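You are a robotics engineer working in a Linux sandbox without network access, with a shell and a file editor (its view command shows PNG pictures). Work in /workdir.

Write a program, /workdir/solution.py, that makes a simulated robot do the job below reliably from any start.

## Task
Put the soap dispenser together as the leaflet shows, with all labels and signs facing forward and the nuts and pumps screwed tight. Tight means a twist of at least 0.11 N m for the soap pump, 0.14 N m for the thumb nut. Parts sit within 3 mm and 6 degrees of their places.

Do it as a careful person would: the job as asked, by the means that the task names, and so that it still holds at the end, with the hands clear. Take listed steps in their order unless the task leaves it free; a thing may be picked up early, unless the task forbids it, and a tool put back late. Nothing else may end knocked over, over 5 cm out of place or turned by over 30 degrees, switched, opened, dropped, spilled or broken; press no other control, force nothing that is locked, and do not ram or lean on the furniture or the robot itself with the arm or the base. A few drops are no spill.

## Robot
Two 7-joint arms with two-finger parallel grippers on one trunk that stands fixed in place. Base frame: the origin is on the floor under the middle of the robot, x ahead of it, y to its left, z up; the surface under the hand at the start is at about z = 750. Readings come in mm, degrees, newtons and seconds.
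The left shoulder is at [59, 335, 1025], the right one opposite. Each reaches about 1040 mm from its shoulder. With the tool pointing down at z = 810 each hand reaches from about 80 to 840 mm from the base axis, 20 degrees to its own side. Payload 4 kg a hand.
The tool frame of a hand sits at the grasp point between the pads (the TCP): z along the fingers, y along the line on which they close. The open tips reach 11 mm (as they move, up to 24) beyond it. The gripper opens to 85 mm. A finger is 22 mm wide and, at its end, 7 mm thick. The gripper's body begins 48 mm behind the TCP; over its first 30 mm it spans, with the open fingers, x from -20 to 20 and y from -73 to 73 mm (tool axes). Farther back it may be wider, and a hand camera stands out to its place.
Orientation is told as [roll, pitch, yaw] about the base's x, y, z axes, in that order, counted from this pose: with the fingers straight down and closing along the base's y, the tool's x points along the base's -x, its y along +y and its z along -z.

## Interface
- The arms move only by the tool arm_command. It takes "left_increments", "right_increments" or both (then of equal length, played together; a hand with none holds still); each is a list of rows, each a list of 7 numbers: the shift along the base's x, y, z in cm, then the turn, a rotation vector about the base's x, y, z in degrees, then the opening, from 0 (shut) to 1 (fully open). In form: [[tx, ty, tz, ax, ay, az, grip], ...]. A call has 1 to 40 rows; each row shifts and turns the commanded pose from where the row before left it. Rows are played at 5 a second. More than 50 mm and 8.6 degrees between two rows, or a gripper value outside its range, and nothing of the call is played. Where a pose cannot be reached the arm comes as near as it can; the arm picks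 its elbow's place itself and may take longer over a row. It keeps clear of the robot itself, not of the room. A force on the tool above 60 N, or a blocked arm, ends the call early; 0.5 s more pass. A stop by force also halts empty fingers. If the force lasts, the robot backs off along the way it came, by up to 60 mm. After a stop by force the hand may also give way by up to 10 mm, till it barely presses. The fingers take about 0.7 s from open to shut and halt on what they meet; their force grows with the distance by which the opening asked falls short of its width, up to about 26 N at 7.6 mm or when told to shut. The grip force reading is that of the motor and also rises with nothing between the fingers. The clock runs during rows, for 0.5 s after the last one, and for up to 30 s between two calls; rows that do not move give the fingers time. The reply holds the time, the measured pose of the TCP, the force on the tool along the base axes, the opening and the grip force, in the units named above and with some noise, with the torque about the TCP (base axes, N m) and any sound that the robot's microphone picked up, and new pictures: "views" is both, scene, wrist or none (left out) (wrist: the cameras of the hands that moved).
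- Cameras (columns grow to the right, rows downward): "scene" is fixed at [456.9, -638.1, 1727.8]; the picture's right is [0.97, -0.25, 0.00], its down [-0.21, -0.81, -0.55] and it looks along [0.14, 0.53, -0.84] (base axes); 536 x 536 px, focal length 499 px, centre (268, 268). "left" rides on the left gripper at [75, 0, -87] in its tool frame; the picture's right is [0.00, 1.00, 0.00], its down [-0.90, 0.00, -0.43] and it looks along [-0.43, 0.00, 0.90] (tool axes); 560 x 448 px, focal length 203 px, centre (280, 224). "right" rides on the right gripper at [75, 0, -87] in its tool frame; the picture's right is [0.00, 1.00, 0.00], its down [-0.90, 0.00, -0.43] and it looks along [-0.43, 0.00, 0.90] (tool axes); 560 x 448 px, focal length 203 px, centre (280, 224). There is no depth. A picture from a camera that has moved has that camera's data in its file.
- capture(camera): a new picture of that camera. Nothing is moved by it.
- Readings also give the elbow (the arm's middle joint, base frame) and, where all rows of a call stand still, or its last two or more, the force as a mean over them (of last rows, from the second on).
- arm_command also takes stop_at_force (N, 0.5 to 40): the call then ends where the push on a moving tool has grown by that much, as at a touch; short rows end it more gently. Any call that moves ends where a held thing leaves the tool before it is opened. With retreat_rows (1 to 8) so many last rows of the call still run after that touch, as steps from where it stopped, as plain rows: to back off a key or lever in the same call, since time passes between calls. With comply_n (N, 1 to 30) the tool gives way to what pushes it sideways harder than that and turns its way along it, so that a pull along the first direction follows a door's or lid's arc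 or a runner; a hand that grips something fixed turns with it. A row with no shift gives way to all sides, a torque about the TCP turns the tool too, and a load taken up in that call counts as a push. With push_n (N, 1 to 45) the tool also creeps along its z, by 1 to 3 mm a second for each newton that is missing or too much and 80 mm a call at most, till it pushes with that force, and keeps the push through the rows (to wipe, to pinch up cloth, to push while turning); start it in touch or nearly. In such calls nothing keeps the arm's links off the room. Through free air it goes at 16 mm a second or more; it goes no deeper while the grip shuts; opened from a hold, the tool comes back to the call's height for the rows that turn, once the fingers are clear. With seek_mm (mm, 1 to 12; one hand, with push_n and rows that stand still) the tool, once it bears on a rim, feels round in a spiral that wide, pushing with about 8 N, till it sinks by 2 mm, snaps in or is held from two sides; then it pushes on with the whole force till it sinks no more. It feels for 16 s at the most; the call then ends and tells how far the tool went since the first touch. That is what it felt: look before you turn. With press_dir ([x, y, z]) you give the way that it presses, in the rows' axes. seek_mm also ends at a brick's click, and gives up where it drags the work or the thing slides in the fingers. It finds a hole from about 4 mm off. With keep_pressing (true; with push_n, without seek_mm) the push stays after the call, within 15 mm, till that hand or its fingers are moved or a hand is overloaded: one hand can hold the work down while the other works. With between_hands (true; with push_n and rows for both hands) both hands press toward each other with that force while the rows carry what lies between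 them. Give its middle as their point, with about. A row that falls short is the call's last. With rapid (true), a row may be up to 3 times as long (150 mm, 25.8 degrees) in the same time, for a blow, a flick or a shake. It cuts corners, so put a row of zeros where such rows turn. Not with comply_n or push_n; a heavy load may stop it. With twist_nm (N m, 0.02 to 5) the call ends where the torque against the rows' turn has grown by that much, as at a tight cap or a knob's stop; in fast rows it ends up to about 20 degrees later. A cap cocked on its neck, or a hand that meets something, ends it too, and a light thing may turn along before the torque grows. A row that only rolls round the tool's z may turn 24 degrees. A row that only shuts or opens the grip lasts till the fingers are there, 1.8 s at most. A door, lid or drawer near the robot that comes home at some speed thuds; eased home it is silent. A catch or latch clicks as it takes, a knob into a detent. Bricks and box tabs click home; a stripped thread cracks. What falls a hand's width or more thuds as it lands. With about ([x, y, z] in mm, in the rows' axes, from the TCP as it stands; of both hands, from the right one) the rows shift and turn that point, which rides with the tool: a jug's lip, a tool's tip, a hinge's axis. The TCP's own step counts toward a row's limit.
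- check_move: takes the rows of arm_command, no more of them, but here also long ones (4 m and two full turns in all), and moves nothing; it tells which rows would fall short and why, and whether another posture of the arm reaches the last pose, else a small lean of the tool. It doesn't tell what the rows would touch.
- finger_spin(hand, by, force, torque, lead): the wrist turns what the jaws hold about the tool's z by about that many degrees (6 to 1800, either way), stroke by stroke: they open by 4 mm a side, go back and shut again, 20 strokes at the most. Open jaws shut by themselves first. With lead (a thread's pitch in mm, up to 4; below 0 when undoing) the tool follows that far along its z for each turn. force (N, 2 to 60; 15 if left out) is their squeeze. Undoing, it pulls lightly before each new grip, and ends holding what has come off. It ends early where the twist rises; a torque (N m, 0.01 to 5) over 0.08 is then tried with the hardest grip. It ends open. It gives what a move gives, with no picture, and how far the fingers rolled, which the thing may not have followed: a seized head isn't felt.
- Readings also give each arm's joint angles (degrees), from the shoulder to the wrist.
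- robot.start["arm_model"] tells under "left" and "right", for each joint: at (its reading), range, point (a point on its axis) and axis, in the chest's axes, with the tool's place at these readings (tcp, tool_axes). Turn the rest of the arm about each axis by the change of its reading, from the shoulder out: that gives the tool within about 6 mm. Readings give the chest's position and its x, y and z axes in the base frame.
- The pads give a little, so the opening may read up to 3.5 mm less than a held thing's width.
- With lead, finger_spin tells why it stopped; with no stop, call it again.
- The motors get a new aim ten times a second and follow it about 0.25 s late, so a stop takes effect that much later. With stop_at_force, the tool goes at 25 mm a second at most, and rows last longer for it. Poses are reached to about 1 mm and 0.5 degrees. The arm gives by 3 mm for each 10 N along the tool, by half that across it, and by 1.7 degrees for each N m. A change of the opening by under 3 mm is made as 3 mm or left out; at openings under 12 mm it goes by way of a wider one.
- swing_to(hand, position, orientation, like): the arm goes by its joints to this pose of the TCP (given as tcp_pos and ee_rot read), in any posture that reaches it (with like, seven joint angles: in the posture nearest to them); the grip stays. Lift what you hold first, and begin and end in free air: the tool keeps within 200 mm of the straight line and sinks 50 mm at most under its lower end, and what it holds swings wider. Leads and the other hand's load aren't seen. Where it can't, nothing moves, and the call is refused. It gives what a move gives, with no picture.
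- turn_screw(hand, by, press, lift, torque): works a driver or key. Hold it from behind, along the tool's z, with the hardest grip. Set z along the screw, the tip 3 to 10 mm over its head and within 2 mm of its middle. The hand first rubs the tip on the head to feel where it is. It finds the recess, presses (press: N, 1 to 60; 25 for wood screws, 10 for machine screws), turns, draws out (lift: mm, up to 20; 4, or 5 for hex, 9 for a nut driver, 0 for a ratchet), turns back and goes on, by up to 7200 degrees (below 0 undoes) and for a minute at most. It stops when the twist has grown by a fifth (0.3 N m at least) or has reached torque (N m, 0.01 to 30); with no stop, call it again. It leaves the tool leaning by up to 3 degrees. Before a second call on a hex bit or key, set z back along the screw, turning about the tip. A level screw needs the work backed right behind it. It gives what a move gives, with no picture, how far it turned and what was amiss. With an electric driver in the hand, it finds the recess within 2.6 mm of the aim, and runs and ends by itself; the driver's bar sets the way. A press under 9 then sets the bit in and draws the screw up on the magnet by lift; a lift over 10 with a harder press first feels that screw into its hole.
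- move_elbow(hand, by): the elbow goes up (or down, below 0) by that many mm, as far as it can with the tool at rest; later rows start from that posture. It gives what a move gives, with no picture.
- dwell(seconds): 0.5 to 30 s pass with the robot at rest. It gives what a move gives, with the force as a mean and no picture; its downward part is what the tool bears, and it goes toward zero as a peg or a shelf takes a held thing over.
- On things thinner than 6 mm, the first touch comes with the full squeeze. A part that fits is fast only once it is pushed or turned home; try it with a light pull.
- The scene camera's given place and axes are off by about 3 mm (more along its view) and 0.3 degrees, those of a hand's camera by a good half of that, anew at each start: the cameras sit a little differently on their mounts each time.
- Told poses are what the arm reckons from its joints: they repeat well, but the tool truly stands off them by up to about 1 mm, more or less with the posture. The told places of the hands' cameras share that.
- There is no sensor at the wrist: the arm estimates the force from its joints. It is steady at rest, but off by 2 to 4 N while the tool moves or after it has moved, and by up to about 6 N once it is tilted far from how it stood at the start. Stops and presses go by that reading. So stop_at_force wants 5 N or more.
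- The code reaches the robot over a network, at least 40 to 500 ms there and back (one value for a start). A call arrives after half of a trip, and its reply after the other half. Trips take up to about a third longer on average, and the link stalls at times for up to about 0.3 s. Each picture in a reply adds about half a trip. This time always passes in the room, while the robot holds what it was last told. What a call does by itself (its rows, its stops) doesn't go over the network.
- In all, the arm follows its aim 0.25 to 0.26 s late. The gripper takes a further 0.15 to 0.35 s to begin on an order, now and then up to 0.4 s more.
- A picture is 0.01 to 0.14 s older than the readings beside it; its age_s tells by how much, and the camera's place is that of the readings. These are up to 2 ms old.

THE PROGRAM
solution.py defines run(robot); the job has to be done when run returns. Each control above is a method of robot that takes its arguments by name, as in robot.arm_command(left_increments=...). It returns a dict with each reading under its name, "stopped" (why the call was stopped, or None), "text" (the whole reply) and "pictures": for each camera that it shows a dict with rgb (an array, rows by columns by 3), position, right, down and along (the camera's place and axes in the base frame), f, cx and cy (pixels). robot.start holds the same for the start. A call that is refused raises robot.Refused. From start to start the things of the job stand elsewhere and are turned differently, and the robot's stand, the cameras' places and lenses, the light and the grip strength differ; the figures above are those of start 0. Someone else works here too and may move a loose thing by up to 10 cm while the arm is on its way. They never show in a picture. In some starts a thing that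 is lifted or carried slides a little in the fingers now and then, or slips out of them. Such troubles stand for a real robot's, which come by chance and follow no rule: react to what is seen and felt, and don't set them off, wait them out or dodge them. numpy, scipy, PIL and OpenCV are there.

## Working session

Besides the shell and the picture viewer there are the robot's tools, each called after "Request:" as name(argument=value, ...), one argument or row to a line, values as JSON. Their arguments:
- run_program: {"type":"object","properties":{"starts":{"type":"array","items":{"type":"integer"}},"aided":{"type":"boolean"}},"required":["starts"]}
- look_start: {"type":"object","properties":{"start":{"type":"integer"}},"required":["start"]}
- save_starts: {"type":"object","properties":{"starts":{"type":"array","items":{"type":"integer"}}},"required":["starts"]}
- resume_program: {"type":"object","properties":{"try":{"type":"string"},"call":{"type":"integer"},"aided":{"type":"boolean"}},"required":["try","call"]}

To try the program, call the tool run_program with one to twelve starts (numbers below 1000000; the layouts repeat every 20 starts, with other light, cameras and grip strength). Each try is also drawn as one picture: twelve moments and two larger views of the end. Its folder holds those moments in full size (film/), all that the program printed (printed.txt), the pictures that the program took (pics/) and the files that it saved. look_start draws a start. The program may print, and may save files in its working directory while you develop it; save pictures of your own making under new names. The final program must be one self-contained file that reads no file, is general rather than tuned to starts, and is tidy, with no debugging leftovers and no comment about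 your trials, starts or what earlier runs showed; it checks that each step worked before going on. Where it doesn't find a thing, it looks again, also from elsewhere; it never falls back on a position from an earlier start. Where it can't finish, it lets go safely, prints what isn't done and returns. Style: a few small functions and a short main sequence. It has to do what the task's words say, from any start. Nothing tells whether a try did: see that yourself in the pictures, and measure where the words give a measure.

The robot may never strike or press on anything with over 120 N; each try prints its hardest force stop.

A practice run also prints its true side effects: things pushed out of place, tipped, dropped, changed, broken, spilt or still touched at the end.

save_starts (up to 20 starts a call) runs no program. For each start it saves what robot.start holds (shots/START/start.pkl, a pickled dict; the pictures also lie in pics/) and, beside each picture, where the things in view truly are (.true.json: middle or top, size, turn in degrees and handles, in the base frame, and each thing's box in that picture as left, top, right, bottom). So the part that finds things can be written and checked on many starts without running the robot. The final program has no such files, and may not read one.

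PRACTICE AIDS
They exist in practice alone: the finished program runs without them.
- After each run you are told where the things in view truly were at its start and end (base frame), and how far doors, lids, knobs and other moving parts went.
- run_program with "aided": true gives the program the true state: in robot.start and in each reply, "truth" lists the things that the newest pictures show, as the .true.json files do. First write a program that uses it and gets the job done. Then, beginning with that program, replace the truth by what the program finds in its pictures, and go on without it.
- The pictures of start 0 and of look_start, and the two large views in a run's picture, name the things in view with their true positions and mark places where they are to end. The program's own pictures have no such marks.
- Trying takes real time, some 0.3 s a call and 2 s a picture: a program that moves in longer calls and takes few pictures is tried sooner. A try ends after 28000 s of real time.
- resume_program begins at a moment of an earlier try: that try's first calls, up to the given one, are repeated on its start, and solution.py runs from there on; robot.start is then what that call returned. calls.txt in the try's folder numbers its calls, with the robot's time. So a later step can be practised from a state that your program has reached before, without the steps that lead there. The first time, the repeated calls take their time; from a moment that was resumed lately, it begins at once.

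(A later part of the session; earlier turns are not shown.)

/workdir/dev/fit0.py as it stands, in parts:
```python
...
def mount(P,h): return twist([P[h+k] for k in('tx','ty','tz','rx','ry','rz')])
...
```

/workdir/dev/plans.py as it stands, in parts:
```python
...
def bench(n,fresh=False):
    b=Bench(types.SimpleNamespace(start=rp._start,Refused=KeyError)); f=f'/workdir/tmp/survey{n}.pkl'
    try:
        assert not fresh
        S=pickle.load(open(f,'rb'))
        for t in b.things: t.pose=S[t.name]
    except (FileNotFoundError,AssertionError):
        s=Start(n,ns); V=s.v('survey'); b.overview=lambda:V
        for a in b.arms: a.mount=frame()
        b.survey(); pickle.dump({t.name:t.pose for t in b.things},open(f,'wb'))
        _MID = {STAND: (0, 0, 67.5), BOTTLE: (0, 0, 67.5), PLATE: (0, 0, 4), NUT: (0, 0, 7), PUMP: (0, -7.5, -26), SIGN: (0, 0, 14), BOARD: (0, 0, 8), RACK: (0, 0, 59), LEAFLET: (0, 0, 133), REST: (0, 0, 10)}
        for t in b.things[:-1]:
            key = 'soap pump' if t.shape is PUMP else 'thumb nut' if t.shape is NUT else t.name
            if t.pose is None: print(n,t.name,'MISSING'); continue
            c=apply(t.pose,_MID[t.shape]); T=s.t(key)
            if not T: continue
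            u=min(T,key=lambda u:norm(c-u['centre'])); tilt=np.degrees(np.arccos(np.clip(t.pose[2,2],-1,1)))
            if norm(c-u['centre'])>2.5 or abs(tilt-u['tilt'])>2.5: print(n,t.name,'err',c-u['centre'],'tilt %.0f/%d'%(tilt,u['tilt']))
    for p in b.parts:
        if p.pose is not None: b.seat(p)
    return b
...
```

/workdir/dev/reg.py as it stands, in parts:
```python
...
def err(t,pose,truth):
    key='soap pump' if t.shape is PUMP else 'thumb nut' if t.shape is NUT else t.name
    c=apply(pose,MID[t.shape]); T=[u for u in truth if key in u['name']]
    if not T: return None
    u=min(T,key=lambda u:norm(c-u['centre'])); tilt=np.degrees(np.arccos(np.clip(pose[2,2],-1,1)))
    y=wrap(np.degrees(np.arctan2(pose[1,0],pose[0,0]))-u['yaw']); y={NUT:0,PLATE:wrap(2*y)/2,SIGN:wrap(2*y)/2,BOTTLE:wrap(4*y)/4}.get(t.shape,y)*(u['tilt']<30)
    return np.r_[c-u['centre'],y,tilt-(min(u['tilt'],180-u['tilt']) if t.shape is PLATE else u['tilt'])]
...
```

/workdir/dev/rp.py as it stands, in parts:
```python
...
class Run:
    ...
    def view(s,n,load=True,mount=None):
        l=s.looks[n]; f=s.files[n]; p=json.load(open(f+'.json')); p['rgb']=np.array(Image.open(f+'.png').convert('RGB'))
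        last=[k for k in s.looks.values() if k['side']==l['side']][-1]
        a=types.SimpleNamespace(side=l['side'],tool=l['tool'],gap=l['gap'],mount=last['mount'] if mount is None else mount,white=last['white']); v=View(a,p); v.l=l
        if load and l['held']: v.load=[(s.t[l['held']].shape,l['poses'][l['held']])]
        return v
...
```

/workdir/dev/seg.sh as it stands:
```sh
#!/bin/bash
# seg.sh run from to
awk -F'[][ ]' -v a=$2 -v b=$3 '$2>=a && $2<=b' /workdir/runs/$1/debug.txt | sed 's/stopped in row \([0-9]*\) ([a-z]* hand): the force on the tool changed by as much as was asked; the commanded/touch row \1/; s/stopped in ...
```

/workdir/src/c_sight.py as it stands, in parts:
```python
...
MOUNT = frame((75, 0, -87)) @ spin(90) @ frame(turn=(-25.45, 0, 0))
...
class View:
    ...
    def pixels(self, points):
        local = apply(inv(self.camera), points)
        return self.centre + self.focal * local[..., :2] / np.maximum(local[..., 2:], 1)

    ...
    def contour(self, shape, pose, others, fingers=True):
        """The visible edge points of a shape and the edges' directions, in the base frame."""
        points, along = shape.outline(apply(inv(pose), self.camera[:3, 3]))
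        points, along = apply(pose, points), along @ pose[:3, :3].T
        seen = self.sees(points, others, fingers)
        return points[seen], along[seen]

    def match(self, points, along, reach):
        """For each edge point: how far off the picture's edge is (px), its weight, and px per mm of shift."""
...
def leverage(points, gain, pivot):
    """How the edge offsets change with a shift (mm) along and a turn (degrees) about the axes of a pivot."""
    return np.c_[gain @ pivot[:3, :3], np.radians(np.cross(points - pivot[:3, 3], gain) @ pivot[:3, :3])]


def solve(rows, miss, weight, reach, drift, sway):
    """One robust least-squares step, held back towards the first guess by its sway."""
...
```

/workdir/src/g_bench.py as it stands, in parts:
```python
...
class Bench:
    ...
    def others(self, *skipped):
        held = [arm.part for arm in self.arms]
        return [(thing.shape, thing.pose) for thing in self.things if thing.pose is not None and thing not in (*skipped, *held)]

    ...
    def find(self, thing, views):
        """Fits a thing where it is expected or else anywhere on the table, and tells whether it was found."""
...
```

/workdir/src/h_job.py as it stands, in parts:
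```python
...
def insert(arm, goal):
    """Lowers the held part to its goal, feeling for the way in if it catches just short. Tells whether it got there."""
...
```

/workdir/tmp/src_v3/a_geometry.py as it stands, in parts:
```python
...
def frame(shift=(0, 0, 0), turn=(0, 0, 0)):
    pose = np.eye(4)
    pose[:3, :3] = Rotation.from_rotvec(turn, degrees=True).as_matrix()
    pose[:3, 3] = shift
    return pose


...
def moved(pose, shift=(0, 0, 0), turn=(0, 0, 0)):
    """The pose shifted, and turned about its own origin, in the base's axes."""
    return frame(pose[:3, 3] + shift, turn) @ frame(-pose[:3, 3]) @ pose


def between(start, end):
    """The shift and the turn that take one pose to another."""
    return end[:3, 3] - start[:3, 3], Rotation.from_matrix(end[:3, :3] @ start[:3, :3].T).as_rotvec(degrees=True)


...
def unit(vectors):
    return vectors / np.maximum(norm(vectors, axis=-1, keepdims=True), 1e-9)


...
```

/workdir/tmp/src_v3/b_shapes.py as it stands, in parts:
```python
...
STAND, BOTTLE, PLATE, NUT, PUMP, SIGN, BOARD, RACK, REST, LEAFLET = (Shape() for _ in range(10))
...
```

```bash
cd /workdir && cat > tmp/e1.py <<'E'
import sys; sys.path.insert(0,'/workdir/dev')
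from reg import *
import glob
for run in sorted(glob.glob('/workdir/runs/04[1]_*')+glob.glob('/workdir/runs/034_*')):
    run=run.split('/')[-1]; R=Run(run)
    for side in ('left','right'):
        last=[k for k in R.looks.values() if k['side']==side][-1]; d=between(frame(),inv(MOUNT)@last['mount'])
        v=R.view(last['n'])
        print(run,side,'%6.2f %6.2f %6.2f | %6.2f %6.2f %6.2f'%(*d[0],*d[1]),'f %.1f'%v.focal,v.centre)
E
OMP_NUM_THREADS=1 python3 tmp/e1.py; dev/seg.sh 041_start13 0 75 170 | grep -v "orient\|IN_PLACE"
```

```text
034_start0 left  -1.65   0.51   1.65 |  -0.02   0.01   0.10 f 202.9 [279.5 223.5]
034_start0 right  -1.02  -0.83  -3.06 |   0.23  -0.02   0.11 f 202.9 [279.5 223.5]
034_start11 left  -0.06   1.77  -0.58 |   0.03  -0.09  -0.11 f 202.9 [279.5 223.5]
034_start11 right  -0.74  -0.42   0.68 |  -0.11   0.05   0.08 f 202.9 [279.5 223.5]
034_start16 left  -0.65   1.84   0.82 |   0.12   0.07  -0.02 f 202.9 [279.5 223.5]
034_start16 right  -0.95   0.23   2.16 |  -0.25  -0.10  -0.01 f 202.9 [279.5 223.5]
034_start2 left   1.35   1.05   1.73 |   0.20   0.12  -0.05 f 202.9 [279.5 223.5]
034_start2 right   0.93  -0.47   0.17 |  -0.04  -0.08  -0.07 f 202.9 [279.5 223.5]
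034_start4 left   0.86  -0.13  -1.49 |  -0.07  -0.06  -0.02 f 202.9 [279.5 223.5]
034_start4 right   1.85   0.65   1.76 |  -0.18   0.10   0.03 f 202.9 [279.5 223.5]
034_start5 left  -0.82  -0.80   0.12 |   0.04   0.15   0.11 f 202.9 [279.5 223.5]
034_start5 right   0.59  -0.44   6.23 |  -0.00  -0.07  -0.05 f 202.9 [279.5 223.5]
041_start10 left   2.07   1.11   0.53 |  -0.13   0.00  -0.12 f 202.9 [279.5 223.5]
041_start10 right  -1.49  -0.32   2.81 |  -0.08  -0.02   0.05 f 202.9 [279.5 223.5]
041_start12 left   0.53   0.70   0.16 |  -0.12  -0.06  -0.02 f 202.9 [279.5 223.5]
041_start12 right   1.82  -1.05  -1.52 |   0.07   0.01  -0.03 f 202.9 [279.5 223.5]
041_start13 left   0.91   2.54   0.32 |   0.44   0.38   0.23 f 202.9 [279.5 223.5]
041_start13 right  -0.58  -0.66   2.43 |   0.20  -0.06   0.05 f 202.9 [279.5 223.5]
041_start17 left   0.91  -1.16   4.61 |   0.14  -0.14  -0.11 f 202.9 [279.5 223.5]
041_start17 right   0.11   2.33  -2.08 |  -0.07  -0.02   0.00 f 202.9 [279.5 223.5]
041_start20 left   0.23   1.37  -0.27 |  -0.02  -0.10   0.07 f 202.9 [279.5 223.5]
041_start20 right   0.51   1.09  -0.90 |  -0.02   0.09  -0.04 f 202.9 [279.5 223.5]
041_start6 left   0.46   2.01  -0.71 |   0.21   0.00   0.05 f 202.9 [279.5 223.5]
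041_start6 right  -0.87   0.07  -0.74 |  -0.01  -0.15  -0.05 f 202.9 [279.5 223.5]
[0 0s] ===== survey
[0 0s] SURVEY
[4 13s]  look l 450.7,120.2,1059.4 lean -0,0 yaw 90 roll -54/-55
[6 18s]  look l 539.8,260.1,1059.6 lean -0,0 yaw 180 roll 9/14
[8 23s]  look l 449.8,329.6,1059.1 lean -0,-0 yaw -90 roll 87/97
[12 32s]  look r 449.7,-119.7,1059.9 lean 0,0 yaw -90 roll 57/55
[14 37s]  look r 539.1,-260.1,1059.9 lean -0,0 yaw -180 roll -6/-14
[16 42s]  look r 449.9,-329.8,1059.9 lean 0,-0 yaw 90 roll -84/-97
[16 42s]   find stand 6 v True q 0.53/0.53 n2 557.5,-23.9,750.0 y-88.7 t0.0 ERR [-0.5  0.1  0.5] y-1 T0 3.0s
[18 48s]  look r 558.1,-24.3,974.9 lean -0,-0 yaw 96 roll -108/-120
[20 54s]  look r 558.5,-24.2,974.9 lean -0,0 yaw -143 roll 1/0
[22 59s]  look r 557.5,-24.0,975.1 lean -0,-0 yaw -23 roll 110/120
[26 72s]  look l 556.6,-24.0,974.1 lean -0,0 yaw -100 roll 106/120
[28 77s]  look l 557.5,-24.0,974.7 lean -0,-0 yaw 140 roll -5/-0
[30 83s]  look l 557.3,-24.3,974.2 lean 0,0 yaw 20 roll -115/-120
[30 83s]   find stand 6 v True q 0.60/0.60 n1 557.2,-24.4,750.0 y-88.5 t0.0 ERR [-0.8 -0.4  0.5] y-0 T0 0.4s
[30 83s]   find refill board 6 v True q 0.59/0.59 n2 555.3,320.0,750.0 y-90.0 t0.0  2.2s
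[30 83s]   find pump board 6 v True q 0.74/0.74 n2 566.3,-332.3,750.0 y-99.3 t0.0 ERR [ 0.3 -0.3  0. ] y-0 T0 2.0s
[30 83s]   find leaflet 6 v True q 0.67/0.67 n2 874.1,-40.8,750.0 y-90.0 t0.0 ERR [ 0.1  0.2 -0. ] y0 T0 3.0s
[30 83s]   find shampoo refill 6 v True q 0.69/0.69 n8 542.0,256.0,758.5 y-0.8 t0.0 ERR [ 0. -0.  1.] y0 T0 4.1s
[30 83s]   find conditioner refill 6 v True q 0.69/0.69 n8 595.1,397.9,760.9 y85.2 t0.0 ERR [ 0.1 -0.1  3.4] y-180 T0 3.8s
[30 83s]   find body wash refill 6 v True q 0.70/0.70 n8 614.7,319.9,761.2 y3.3 t0.0 ERR [-0.3 -0.1  3.7] y90 T0 3.8s
[30 83s]   find lock plate 6 v True q 0.76/0.76 n8 703.0,-46.3,769.6 y98.9 t0.0 ERR [ 1.   0.7 -0.4] y180 T0 3.8s
[30 83s]   find left thumb nut 6 v True q 0.00/0.83 n8 664.5,-348.7,758.1 y-0.2 t0.0 ERR [ 0.5 -0.7  0.1] y-45 T0 1.6s
[30 83s]   find right thumb nut 6 v True q 0.00/0.79 n8 488.8,-216.1,758.3 y-0.2 t0.0 ERR [ 0.8 -0.1  0.3] y-167 T0 1.3s
[30 83s]   find shampoo pump 6 v True q 0.66/0.66 n6 617.1,-269.7,868.3 y-99.0 t0.0 ERR [ 0.7 -0.5  0.3] y0 T0 1.4s
[30 83s]   find conditioner pump 6 v True q 0.00/0.63 n6 594.4,-407.9,868.6 y-101.9 t0.0 ERR [1.1 0.7 0.6] y-3 T0 1.1s
[30 83s]   find body wash pump 6 v True q 0.00/0.58 n6 605.8,-338.8,867.8 y-99.1 t0.0 ERR [ 1.4 -0.6 -0.2] y-0 T0 1.0s
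[30 83s]   find shampoo sign 6 v True q 0.00/0.78 n3 480.3,320.0,758.0 y-90.0 t0.0 ERR [ 0.3  0.  -0. ] y0 T0 0.8s
[30 83s]   find conditioner sign 6 v True q 0.00/0.83 n3 480.2,248.0,758.0 y-90.0 t0.0 ERR [ 0.2  0.  -0. ] y0 T0 0.7s
[30 83s]   find body wash sign 6 v True q 0.84/0.84 n3 480.3,392.0,758.0 y-90.0 t0.0 ERR [ 0.3  0.  -0. ] y0 T0 0.8s
[30 83s] ===== done survey True
[30 83s] ===== shampoo refill
[32 121s]  look l 541.1,315.1,974.5 lean -0,0 yaw -89 roll 78/100
[34 129s]  look l 505.8,208.3,973.9 lean 0,0 yaw 52 roll -106/-106
[34 129s]   find refill board 2 v True q 0.67/0.67 n1 554.6,321.7,750.0 y-89.9 t0.0 ERR [-0.4  1.7  0. ] y0 T0 0.1s
[34 129s]   find shampoo refill 2 v True q 0.75/0.75 n1 541.8,255.7,761.2 y-0.6 t0.0 ERR [-0.2 -0.3  3.7] y0 T0 0.2s
[36 135s]  look l 599.0,235.6,974.6 lean 0,0 yaw 162 roll -12/-3
[36 135s]   find refill board 3 v True q 0.70/0.70 n1 554.5,321.2,750.0 y-89.9 t0.0 ERR [-0.5  1.2  0. ] y0 T0 0.1s
[36 135s]   find shampoo refill 3 v True q 0.67/0.67 n1 542.1,256.1,760.9 y0.1 t0.0 ERR [0.1 0.1 3.4] y1 T0 0.2s
[39 144s]  look l 563.4,198.8,896.3 lean -0,-0 yaw 111 roll -53/-47
[39 144s]   find refill board 4 v True q 0.66/0.66 n1 554.5,321.1,750.0 y-89.9 t0.0 ERR [-0.5  1.1  0. ] y0 T0 0.2s
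[39 144s]   find shampoo refill 4 v True q 0.64/0.64 n1 542.7,256.5,760.9 y-0.1 t0.0 ERR [0.7 0.5 3.4] y1 T0 0.2s
[39 144s] PLAN shampoo refill left grip [   0.     0.   133.2   -0.     0.  -165. ] to stand -70.0,16.0,12.0 y0.0 t0.0 rolls 32 -39 0.6s
[43 154s]  look l 542.8,256.6,971.4 lean -0,0 yaw -165 roll 16/31
[43 154s]   find shampoo refill 1 v True q 0.71/0.71 n1 541.0,257.2,760.4 y-2.2 t0.0 ERR [-1.   1.2  2.9] y-1 T0 0.1s
[46 159s]  look l 541.0,256.8,932.2 lean -0,0 yaw -167 roll 14/29
[46 159s]   find shampoo refill 2 v True q 0.67/0.67 n1 540.5,257.3,760.0 y-3.2 t0.0 ERR [-1.5  1.3  2.5] y-2 T0 0.2s
[49 167s]  picked shampoo refill l 540.0,257.2,921.2 lean -0,0 yaw -168 roll 12/28 gap 23.1
[52 173s]  look l 570.9,46.5,1083.3 lean -0,-0 yaw 107 roll -44/-41 HOLD change [ 0.7 -0.  -0.4] [-0.6  0.4 -3.2] held ERR [-0.1  1.9  1.9] y1 T1
[52 173s]   find stand 1 v True q 0.63/0.63 n1 556.5,-25.1,750.0 y-88.6 t0.0 ERR [-1.5 -1.1  0.5] y-1 T0 0.1s
[55 184s]  look l 569.8,44.7,928.7 lean 0,-1 yaw 103 roll -46/-41 held ERR [0.2 2.1 1.4] y1 T1
[55 184s]   find stand 2 v True q 0.59/0.59 n1 557.0,-24.4,750.0 y-88.7 t0.0 ERR [-1.  -0.4  0.5] y-1 T0 0.2s
[55 184s]  insert goal 570.2,45.5,894.8 aim err [ 0.3 -0.1 -0. ] [-0.  -0.1  0. ]
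[56 189s]    > l touch row 19  [570.4, 46.2, 897.1] F [-0.4, 0.7, 0.8] [-0.11, 0.02, 0.11] gap 23.1
[56 189s]  inserted True [0.2 0.7 2.3] [ 0.  -0.1  0.2]
[56 189s]  let go l 570.4,46.2,897.1 lean 1,-1 yaw 103 roll -46/-41 -70.8,16.5,14.3 y0.2 t0.1
[61 200s]  look l 588.6,104.8,975.1 lean -0,-0 yaw -106 roll 84/102
[63 208s]  look l 522.5,12.2,975.4 lean -0,-0 yaw 34 roll -102/-106
[63 208s]   find stand 2 v True q 0.60/0.60 n1 557.2,-23.9,750.0 y-88.5 t0.0 ERR [-0.8  0.1  0.5] y-0 T0 0.2s
[63 208s]   find shampoo refill 2 v True q 0.61/0.61 n1 570.4,46.4,764.8 y-88.9 t0.0 ERR [-0.6 -0.6  3.3] y0 T0 0.2s
[65 214s]  look l 620.0,11.8,976.0 lean -0,0 yaw 144 roll -8/-3
[65 214s]   find stand 3 v True q 0.60/0.60 n1 557.2,-23.7,750.0 y-88.6 t0.0 ERR [-0.8  0.3  0.5] y-1 T0 0.3s
[65 214s]   find shampoo refill 3 v True q 0.56/0.56 n1 571.5,46.9,762.0 y-88.7 t0.0 ERR [ 0.5 -0.1  0.5] y0 T0 0.2s
[68 224s]  look l 576.7,-13.0,901.7 lean 0,-0 yaw 94 roll -50/-47
[68 224s]   find stand 4 v True q 0.58/0.58 n1 557.5,-23.6,750.0 y-88.7 t0.0 ERR [-0.5  0.4  0.5] y-1 T0 0.4s
[68 224s]   find shampoo refill 4 v True q 0.54/0.54 n9 572.1,46.9,762.0 y-88.6 t0.0 ERR [ 1.1 -0.1  0.5] y0 T0 3.7s
[72 239s]  look l 629.6,61.6,901.6 lean -0,0 yaw -166 roll 33/44
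[72 239s]   find stand 5 v True q 0.57/0.57 n1 557.4,-23.5,750.0 y-88.6 t0.0 ERR [-0.6  0.5  0.5] y-1 T0 0.5s
[72 239s]   find shampoo refill 5 v True q 0.54/0.54 n9 571.8,47.1,762.0 y-88.7 t0.0 ERR [0.8 0.1 0.5] y0 T0 4.3s
```

```bash
cd /workdir && cat > tmp/e2.py <<'E'
import sys; sys.path.insert(0,'/workdir/dev')
from reg import *
np.set_printoptions(precision=2,suppress=True,linewidth=200)
def truthpose(t,pose,truth):
    e=err(t,pose,truth)
    return pose if e is None else moved(pose,(0,0,-e[2]+(0.5 if t.shape in (STAND,BOTTLE) else 0)))
def bundle(R,side,N,names,lens=True,pads=1,show=True,mount=None):
    V=[R.view(n) for n in N]; b=R.bench(32); arm=V[0].arm; arm.mount=MOUNT.copy() if mount is None else mount
    for v in V: v.arm=arm
    T=[R.t[k] for k in names if R.t[k].pose is not None]; truth=sum((R.looks[n]['truth'] for n in R.looks if n<=30),[])
    P={t:(truthpose(t,t.pose,truth) if t.loose else t.pose) for t in T}; f0=V[0].focal; K=len(T)
    sway=np.r_[3,3,3,.4,.4,.4,(.02 if lens else 1e-6),np.tile([9,9,.2,.05,.05,9],K)]; drift=np.zeros(len(sway))
    for reach in (6,5,4,3,2,2,1.5,1.5,1.5):
        F=[]
        for v in V:
            for i,t in [*enumerate(T)]+[(-1,None)]*pads:
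                p,a=v.contour(t.shape,P[t],b.others(t)) if t else v.contour(v.fingers,v.tool,[],False)
                if len(p)<4: continue
                miss,w,g=v.match(p,a,reach); row=np.zeros((len(p),len(sway))); row[:,:6]=-leverage(p,g,v.camera)
                px=v.pixels(p); tg=unit(v.pixels(p+.1*a)-px); row[:,6]=((px-v.centre)*tg[:,::-1]*(1,-1)).sum(1)
                if t: row[:,7+6*i:13+6*i]=leverage(p,g,P[t])
                F.append((row,miss,w,np.full(len(p),i)))
        row,miss,w,I=map(np.concatenate,zip(*F)); step=solve(row,miss,w,reach,drift,sway); drift+=step
        arm.mount=arm.mount@frame(step[:3],step[3:6])
        for v in V: v.focal*=1+step[6]
        for i,t in enumerate(T): P[t]=P[t]@frame(step[7+6*i:10+6*i],step[10+6*i:13+6*i])
    q=lambda m:(w*np.exp(-miss**2))[m].sum()/max(m.sum(),1)
    print(side,len(N),'v lens',lens,'pads',pads,drift[:7],'f%+.2f%%'%(100*drift[6]),'q %.3f pads %.2f'%(q(I>=0),q(I<0)),flush=True)
    return arm.mount
if __name__=='__main__':
  for run in sys.argv[1:]:
    R=Run(run); print(run)
    for side in ('left','right'):
        N=[n for n,l in R.looks.items() if l['side']==side and n<=30]; last=[k for k in R.looks.values() if k['side']==side][-1]; print(side,'used',np.r_[between(frame(),inv(MOUNT)@last['mount'])])
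        names=[k for k in R.t if 'nut' not in k and k!='plate rest']
        for lens,pads in ((False,1),(True,1),(False,0),(True,0)): bundle(R,side,N,names,lens,pads)
E
OMP_NUM_THREADS=1 python3 tmp/e2.py 041_start13 > tmp/o1 & OMP_NUM_THREADS=1 python3 tmp/e2.py 041_start17 > tmp/o2; wait; cat tmp/o1 tmp/o2
```

```text
041_start13
left used [0.91 2.54 0.32 0.44 0.38 0.23]
left 6 v lens False pads 1 [ 3.09 -0.09  2.11  0.11  0.05 -0.03  0.  ] f+0.00% q 0.676 pads 0.85
left 6 v lens True pads 1 [ 3.08 -0.05  2.    0.12  0.05 -0.03  0.  ] f+0.04% q 0.675 pads 0.84
left 6 v lens False pads 0 [ 3.2   0.02  2.01  0.12  0.03 -0.03  0.  ] f+0.00% q 0.677 pads 0.00
left 6 v lens True pads 0 [ 3.17 -0.    1.61  0.12  0.04 -0.04  0.  ] f+0.13% q 0.676 pads 0.00
right used [-0.58 -0.66  2.43  0.2  -0.06  0.05]
right 6 v lens False pads 1 [-0.55 -0.75  2.41  0.18 -0.07  0.04  0.  ] f+0.00% q 0.680 pads 0.93
right 6 v lens True pads 1 [-0.54 -0.75  2.33  0.18 -0.07  0.04  0.  ] f+0.04% q 0.680 pads 0.92
right 6 v lens False pads 0 [-0.46 -0.91  2.34  0.15 -0.08  0.04  0.  ] f+0.00% q 0.680 pads 0.00
right 6 v lens True pads 0 [-0.43 -0.96  1.48  0.13 -0.09  0.06  0.  ] f+0.29% q 0.682 pads 0.00
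041_start17
left used [ 0.91 -1.16  4.61  0.14 -0.14 -0.11]
left 6 v lens False pads 1 [ 0.9  -1.13  4.29  0.11 -0.15 -0.15 -0.  ] f-0.00% q 0.784 pads 0.89
left 6 v lens True pads 1 [ 0.92 -1.22  5.01  0.1  -0.15 -0.14 -0.  ] f-0.29% q 0.786 pads 0.94
left 6 v lens False pads 0 [ 0.87 -1.34  4.12  0.07 -0.14 -0.15 -0.  ] f-0.00% q 0.785 pads 0.00
left 6 v lens True pads 0 [ 0.9  -1.28  4.73  0.09 -0.15 -0.14 -0.  ] f-0.21% q 0.785 pads 0.00
right used [ 0.11  2.33 -2.08 -0.07 -0.02  0.  ]
right 6 v lens False pads 1 [ 0.13  2.44 -2.4  -0.08 -0.03  0.   -0.  ] f-0.00% q 0.796 pads 0.93
right 6 v lens True pads 1 [ 0.11  2.28 -1.54 -0.11 -0.03  0.   -0.  ] f-0.39% q 0.795 pads 0.95
right 6 v lens False pads 0 [-0.    2.12 -2.61 -0.14 -0.02  0.01 -0.  ] f-0.00% q 0.795 pads 0.00
right 6 v lens True pads 0 [-0.03  2.12 -1.78 -0.13 -0.01  0.01 -0.  ] f-0.31% q 0.796 pads 0.00
```

```bash
cd /workdir && ls -d runs/*/looks.pkl | cut -d/ -f2 | tr '\n' ' '; cat > tmp/e3.py <<'E'
import sys; sys.path.insert(0,'/workdir/dev'); sys.path.insert(0,'/workdir/tmp')
from e2 import *
import io,contextlib,time
def calibrate2(arm, things, views, others, padreach, zs=0.3, reaches=(6, 5, 4, 3, 2, 2, 1.5, 1.5, 1.5)):
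    poses, sway = [t.pose for t in things], np.r_[2, 2, 2, 0.25, 0.25, 0.25, np.tile([9, 9, zs, 0.05, 0.05, 9], len(things))]
    drift = 0*sway; n=len(things)
    for reach in reaches:
        found=[]
        for view in views:
            bodies=[(t.shape,p,others(t)) for t,p in zip(things,poses)]+[(view.fingers,view.tool,[],False)]*(reach<=padreach)
            for k,body in enumerate(bodies):
                points,along=view.contour(*body)
                if len(points)<4: continue
                miss,weight,gain=view.match(points,along,reach)
                found.append((np.c_[-leverage(points,gain,view.camera),np.kron(np.arange(n)==k,leverage(points,gain,body[1]))],miss,weight))
        step=solve(*map(np.concatenate,zip(*found)),reach,drift,sway); drift+=step
        motions=[frame(s[:3],s[3:]) for s in step.reshape(-1,6)]
        arm.mount,*poses=map(np.matmul,[arm.mount,*poses],motions)
D=lambda m:np.r_[between(frame(),inv(MOUNT)@m)]
for run in sys.argv[1:]:
    R=Run(run); ref={}; N={}
    last=max(n for n in R.looks if n<=31)
    if len([n for n in R.looks if n<=31])!=12: print(run,'skip'); continue
    for side in ('left','right'):
        N[side]=[n for n,l in R.looks.items() if l['side']==side and n<=31]
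        R.looks.setdefault(32,R.looks[min(n for n in R.looks if n>31)])
        with contextlib.redirect_stdout(io.StringIO()): ref[side]=bundle(R,side,N[side],[k for k in R.t if 'nut' not in k and k!='plate rest'],False,1)
    b=R.b
    for t in b.things: t.pose=None
    for a in b.arms: a.part=None
    V={s:[R.view(n,mount=MOUNT) for n in N[s]] for s in N}
    for s in V:
        for v in V[s]: v.arm=V[s][0].arm
    over=V['left'][:3]+V['right'][:3]; T=[t for t in b.things[:4] if b.find(t,over)]
    for s in V:
        used=[k for k in R.looks.values() if k['side']==s][-1]['mount']; arm=V[s][0].arm; out=[D(used)-D(ref[s])]
        for things,pr,zs in ((T[:3],3,.3),(T[:3],9,.3),(T[:1],3,.3),(T,3,.3)):
            arm.mount=MOUNT; t0=time.time(); calibrate2(arm,things,V[s],b.others,pr,zs); out.append(D(arm.mount)-D(ref[s]))
        print(run,s[0],len(T),D(ref[s])[:3],' | '.join('%.1f %.2f'%(norm(o[:3]),norm(o[3:])) for o in out),'%.1fs'%(time.time()-t0),flush=True)
E
OMP_NUM_THREADS=1 python3 tmp/e3.py 041_start{13,17,6,10,12,20} > tmp/o1 2>&1 & OMP_NUM_THREADS=1 python3 tmp/e3.py 034_start{0,11,16,2,4,5} > tmp/o2 2>&1; wait; cat tmp/o1 tmp/o2
```

```text
018_start0 019_start0 020_start0 020_start1 020_start13 020_start3 020_start5 020_start7 021_start1 021_start10 021_start2 021_start7 021_start8 021_start9 034_start0 034_start11 034_start16 034_start2 034_start4 034_start5 041_start10 041_start12 041_start13 041_start17 041_start20 041_start6 041_start13 l 4 [ 3.09 -0.09  2.1 ] 3.8 0.53 | 0.3 0.01 | 0.3 0.01 | 0.6 0.01 | 0.3 0.01 2.4s
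041_start13 r 4 [-0.55 -0.75  2.41] 0.1 0.03 | 0.1 0.01 | 0.1 0.01 | 0.1 0.03 | 0.1 0.01 2.2s
041_start17 l 4 [ 0.9  -1.13  4.29] 0.3 0.05 | 0.3 0.02 | 0.3 0.02 | 0.4 0.01 | 0.3 0.01 2.1s
041_start17 r 4 [ 0.13  2.44 -2.4 ] 0.3 0.02 | 0.2 0.02 | 0.2 0.02 | 0.2 0.03 | 0.1 0.02 2.3s
041_start6 l 4 [ 0.56  1.97 -1.07] 0.4 0.09 | 0.2 0.06 | 0.2 0.06 | 0.2 0.03 | 0.0 0.04 2.0s
041_start6 r 4 [-1.02  0.34 -1.4 ] 0.7 0.08 | 0.2 0.02 | 0.2 0.02 | 0.4 0.02 | 0.2 0.01 1.9s
041_start10 l 4 [1.93 1.23 0.2 ] 0.4 0.06 | 0.2 0.04 | 0.2 0.04 | 0.1 0.04 | 0.1 0.01 1.9s
041_start10 r 4 [-1.74 -0.35  2.66] 0.3 0.15 | 0.2 0.02 | 0.1 0.03 | 0.2 0.05 | 0.2 0.08 2.1s
041_start12 l 3 [ 0.21  1.09 -0.77] 1.1 0.16 | 0.2 0.04 | 0.2 0.04 | 0.4 0.07 | 0.2 0.04 1.5s
041_start12 r 3 [ 1.87 -1.1  -1.72] 0.2 0.05 | 0.1 0.01 | 0.1 0.01 | 0.2 0.02 | 0.1 0.01 1.7s
041_start20 l 4 [ 0.29  1.5  -0.72] 0.5 0.05 | 0.2 0.03 | 0.2 0.03 | 0.3 0.04 | 0.1 0.03 1.8s
041_start20 r 4 [ 0.19  0.75 -0.61] 0.5 0.27 | 0.2 0.03 | 0.2 0.03 | 0.2 0.06 | 0.2 0.01 2.0s
034_start0 l 4 [-1.74  0.52  1.68] 0.1 0.06 | 0.0 0.02 | 0.0 0.02 | 0.0 0.02 | 0.1 0.02 2.2s
034_start0 r 4 [-0.93 -0.81 -3.4 ] 0.4 0.04 | 0.1 0.02 | 0.1 0.02 | 0.1 0.02 | 0.2 0.03 2.2s
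034_start11 l 4 [-0.1   1.93 -1.04] 0.5 0.02 | 0.2 0.02 | 0.2 0.02 | 0.3 0.03 | 0.2 0.01 2.2s
034_start11 r 4 [-0.63 -0.42  0.71] 0.1 0.09 | 0.1 0.05 | 0.1 0.05 | 0.2 0.06 | 0.2 0.11 2.5s
034_start16 l 4 [-0.75  1.9   0.15] 0.7 0.14 | 0.5 0.01 | 0.5 0.01 | 0.6 0.02 | 0.6 0.01 1.9s
034_start16 r 4 [-0.46  0.15  2.48] 0.6 0.25 | 0.2 0.03 | 0.2 0.03 | 0.3 0.06 | 0.2 0.01 2.0s
034_start2 l 4 [1.19 0.94 1.56] 0.3 0.07 | 0.1 0.01 | 0.1 0.01 | 0.2 0.02 | 0.1 0.01 2.1s
034_start2 r 4 [ 0.86 -0.37 -0.05] 0.2 0.03 | 0.1 0.03 | 0.1 0.03 | 0.1 0.06 | 0.2 0.04 2.0s
034_start4 skip
034_start5 l 4 [-1.05 -0.85 -0.4 ] 0.6 0.09 | 0.2 0.03 | 0.2 0.03 | 0.4 0.06 | 0.3 0.02 1.9s
034_start5 r 4 [ 0.45 -0.49  6.21] 0.2 0.08 | 0.0 0.01 | 0.0 0.01 | 0.1 0.02 | 0.1 0.02 2.0s
```

```bash
cd /workdir && dev/seg.sh 041_start20 205 224 200 | grep -v "IN_PLACE"; grep -h -i "felt\|seek\|spiral\|sank\|first touch" runs/0[2-4]*/debug.txt | cut -c1-330 | head -20; for r in runs/04[1]_* runs/034_*; do grep -h -A3 "insert goal.*,9[01][0-9]\.[0-9] " $r/debug.txt | grep -A1 inserted | grep -B1 "125\.\|124\.\|126\." | grep inserted | cut -c1-80; done
```

```text
[206 610s]  look r 570.8,-328.1,811.5 lean 19,-23 yaw 40 roll -84/-70
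[206 610s]   find left thumb nut 2 v True q 0.75/0.75 n1 576.4,-324.1,758.3 y-0.8 t0.0 ERR [ 1.4 -0.1  0.3] y-158 T0 0.1s
[209 616s]  picked left thumb nut r 571.4,-328.8,793.2 lean 19,-23 yaw 39 roll -82/-62 gap 21.6
[213 629s]  look r 628.5,36.7,976.9 lean -0,-30 yaw -1 roll 104/118 held ERR [ 1.1 -1.3  0. ] y-157 T0
[213 629s]   find stand 1 v True q 0.73/0.73 n1 539.0,-49.2,750.0 y-131.1 t0.0 ERR [-1.   0.8  0.5] y-0 T0 0.0s
[216 635s]  look r 626.9,34.4,924.5 lean -0,-30 yaw -1 roll 98/112 held ERR [ 1.5 -0.6 -0.4] y-157 T0
[216 635s]   find stand 2 v True q 0.75/0.75 n1 539.2,-49.4,750.0 y-131.0 t0.0 ERR [-0.8  0.6  0.5] y-0 T0 0.1s
[216 635s]  insert goal 626.7,34.5,910.4 aim err [ 0.2 -0.1  0.9] [ 0.1 -0.   0.1]
[217 639s]    > r touch row 11 [626.0, 35.0, 912.6] F [-0.8, -3.5, -0.8] [0.27, -0.22, 0.21] gap 21.6
[217 639s]  inserted True [-0.7  0.5  2.2] [ 0.1 -0.3 -0.1]
[217 639s]  let go r 626.0,35.0,912.6 lean -0,-30 yaw -1 roll 96/110 -125.0,15.2,134.7 y89.9 t0.3
[222 652s]  look r 649.4,-22.0,975.0 lean 0,-1 yaw 105 roll -105/-105
[224 660s]  look r 582.9,67.8,975.2 lean -0,-0 yaw -35 roll 97/105
[224 660s]   find stand 2 v True q 0.75/0.75 n1 539.3,-48.5,750.0 y-131.1 t0.0 ERR [-0.7  1.5  0.5] y-0 T0 0.2s
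[224 660s]   find left thumb nut 2 v False q 0.17/0.17 n9 632.9,35.7,884.7 y-41.2 t0.3 ERR [13.9 -1.3  5.7] y-106 T86 0.8s
[224 660s] SURVEY
[192 541s]    > arm_command r stopped in row 2 (right hand): it sank and bears again, or is held from two sides; the commanded pos the right tool went since the first touch: [-1.1, 1.8, -3.5] [460.2, -235.6, 911.9] F [0.8, 0.6, 2.4] [-0.13, 0.16, 0.13] gap 21.6
[332 880s]    > arm_command r stopped in row 2 (right hand): it sank and bears again, or is held from two sides; the commanded pos the right tool went since the first touch: [-0.3, -2.7, -3.3] [450.0, 7.3, 908.2] F [-1.5, 0.9, 1.9] [-0.05, 0.0, 0.0] gap 21.6
[527 1350s]    > arm_command r stopped in row 2 (right hand): it sank and bears again, or is held from two sides; the commanded pos the right tool went since the first touch: [0.6, 1.6, -9.2] [455.4, -113.5, 913.1] F [-0.4, 0.4, 4.1] [-0.38, 0.37, 0.09] gap 31.9
[674 1717s]    > arm_command l stopped in row 2 (left hand): it sank and bears again, or is held from two sides; the commanded pose the left tool went since the first touch: [1.1, 0.8, -7.8] [427.4, 205.2, 792.3] F [-0.7, 0.2, -0.3] [0.09, 0.13, -0.12] gap 52.1
[83 284s]    > arm_command l  the left tool went since the first touch: [-1.5, 2.9, -1.8] [403.2, -96.4, 894.3] F [-1.7, -1.6, 9.2] [-0.02, -0.32, 0.43] gap 24.1
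[156 508s]    > arm_command r  the right tool went since the first touch: [3.5, -1.9, 0.2] [402.4, -101.1, 918.4] F [-1.8, 1.3, 3.5] [0.11, -0.23, -0.09] gap 43.9
[165 548s]    > arm_command r  the right tool went since the first touch: [-0.2, -5.7, 0.2] [403.1, -103.8, 918.1] F [2.2, 1.9, 7.7] [-0.56, 0.28, -0.06] gap 43.9
[174 588s]    > arm_command r stopped in row 2 (right hand): it sank and bears again, or is held from two sides; the commanded pos the right tool went since the first touch: [-7.8, 1.6, -9.6] [395.3, -96.9, 896.8] F [1.0, 1.9, -1.4] [-0.48, -0.04, -0.08] gap 43.9
[176 602s]    > arm_command r stopped in row 2 (right hand): it sank and bears again, or is held from two sides; the commanded pos the right tool went since the first touch: [3.5, -0.7, -7.5] [398.8, -97.6, 889.0] F [1.8, 1.3, 0.8] [-0.21, 0.09, -0.22] gap 44.5
[86 261s]    > arm_command l stopped in row 2 (left hand): it sank and bears again, or is held from two sides; the commanded pose the left tool went since the first touch: [0.0, 3.7, -21.9] [420.9, -13.4, 895.8] F [-2.0, -0.3, 0.6] [0.02, -0.05, 0.03] gap 23.2
[86 268s]    > arm_command l  the left tool went since the first touch: [-0.4, -5.0, -1.7] [391.6, -73.5, 893.9] F [-0.5, 1.8, 5.7] [0.29, 0.65, 0.06] gap 24.3
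[171 498s]    > arm_command r  the right tool went since the first touch: [-6.2, -0.1, -0.4] [382.7, -65.1, 916.9] F [-0.2, -0.7, 8.8] [-0.07, -0.14, -0.24] gap 44.0
[180 524s]    > arm_command r stopped in row 2 (right hand): it sank and bears again, or is held from two sides; the commanded pos the right tool went since the first touch: [0.0, -3.6, -5.7] [392.9, -65.5, 911.7] F [0.0, 1.9, -1.2] [-0.21, 0.03, -0.01] gap 44.0
[182 532s]    > arm_command r stopped in row 2 (right hand): it sank and bears again, or is held from two sides; the commanded pos the right tool went since the first touch: [-2.7, 0.0, -7.5] [390.4, -64.6, 888.7] F [1.4, 0.5, 0.4] [-0.18, 0.28, -0.05] gap 44.0
[211 616s]    > arm_command r stopped in row 2 (right hand): it sank and bears again, or is held from two sides; the commanded pos the right tool went since the first touch: [-2.2, 0.9, -4.1] [402.9, -188.8, 907.2] F [0.5, 1.3, -0.4] [-0.53, 0.08, -0.17] gap 21.6
[90 290s]    > arm_command l  the left tool went since the first touch: [4.8, 1.8, -1.3] [445.4, -33.8, 915.3] F [-1.3, 1.4, 6.9] [0.27, 0.09, 0.17] gap 23.9
[92 309s]    > arm_command l  the left tool went since the first touch: [0.3, -5.2, -2.0] [446.0, -39.6, 913.3] F [2.4, -1.0, 6.8] [0.29, -0.12, 0.01] gap 23.9
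[94 328s]    > arm_command l  the left tool went since the first touch: [-4.7, -3.1, -0.7] [439.0, -42.5, 913.2] F [3.4, -1.7, 6.4] [0.23, 0.07, 0.09] gap 23.9
[208 645s]    > arm_command r stopped in row 2 (right hand): it sank and bears again, or is held from two sides; the commanded pos the right tool went since the first touch: [-0.4, -0.5, -19.5] [435.4, -32.6, 897.2] F [-0.6, 1.6, 1.5] [-0.1, -0.23, 0.2] gap 44.1
[210 653s]    > arm_command r stopped in row 2 (right hand): it sank and bears again, or is held from two sides; the commanded pos the right tool went since the first touch: [1.8, 2.6, -7.7] [437.5, -30.0, 889.4] F [0.4, -0.4, 1.6] [0.13, -0.07, 0.11] gap 44.1
[292 931s]  inserted True [-0.  -0.5  0.4] [ 0.1 -0.  -0.1]
[450 1344s]  inserted True [-0.4 -0.2  0.4] [-0.1  0.  -0.1]
[271 717s]  inserted True [ 0.3 -0.1 -0.3] [0.  0.1 0.2]
[438 1126s]  inserted True [ 0.1 -0.6 -0.8] [ 0.2 -0.2 -0.2]
[350 1074s]  inserted True [-0.7  0.2  0.6] [ 0.1 -0.2  0.1]
[516 1581s]  inserted True [-0.1 -0.8  1. ] [ 0.3  0.  -0. ]
[747 2148s]  inserted True [-0.2  0.1  0.6] [-0.1 -0.   0. ]
[215 577s]  inserted True [-0.  -0.3  0.5] [ 0.2 -0.2 -0.2]
[343 861s]  inserted True [-0.1  0.3 -1.4] [-0.1  0.1 -0. ]
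[217 639s]  inserted True [-0.7  0.5  2.2] [ 0.1 -0.3 -0.1]
[510 1615s]  inserted True [-0.3  0.2  1.1] [-0.   0.1  0. ]
[360 993s]  inserted True [ 0.2 -0.3 -0.8] [0.1 0.  0.3]
[490 1291s]  inserted True [-0.3 -0.3 -2. ] [ 0.1 -0.1  0. ]
[208 546s]  inserted True [ 0.1  0.3 -0.4] [-0.   0.3 -0. ]
[440 1078s]  inserted True [-0.2  0.4 -0.3] [-0.1 -0.1 -0.1]
[361 1033s]  inserted True [-0.7  0.6 -0.5] [-0.1 -0.1  0.1]
[484 1306s]  inserted True [ 0.2 -0.1 -0.9] [ 0.   0.2 -0.1]
[225 600s]  inserted True [-0.7  0.4  0.8] [0.1 0.1 0.1]
[426 1025s]  inserted True [-0.4 -0.2  0.2] [ 0.2 -0.2  0.3]
[266 738s]  inserted True [-0.5 -0.4 -0.1] [ 0.2 -0.1  0.1]
[398 1038s]  inserted True [-0.3 -0.3 -0.7] [0.  0.1 0.2]
[221 631s]  inserted True [ 0.1 -0.   0.8] [ 0.3 -0.1  0. ]
[359 973s]  inserted True [-0.1  0.3  0.2] [-0.1 -0.1 -0.1]
[223 624s]  inserted True [-0.  -0.5  0.3] [-0.3  0.1 -0.1]
[358 938s]  inserted True [ 0.1 -0.8  1. ] [-0.2 -0.4  0. ]
[411 1075s]  inserted True [-0.   0.2 -0.5] [-0.1  0.1 -0.1]
```

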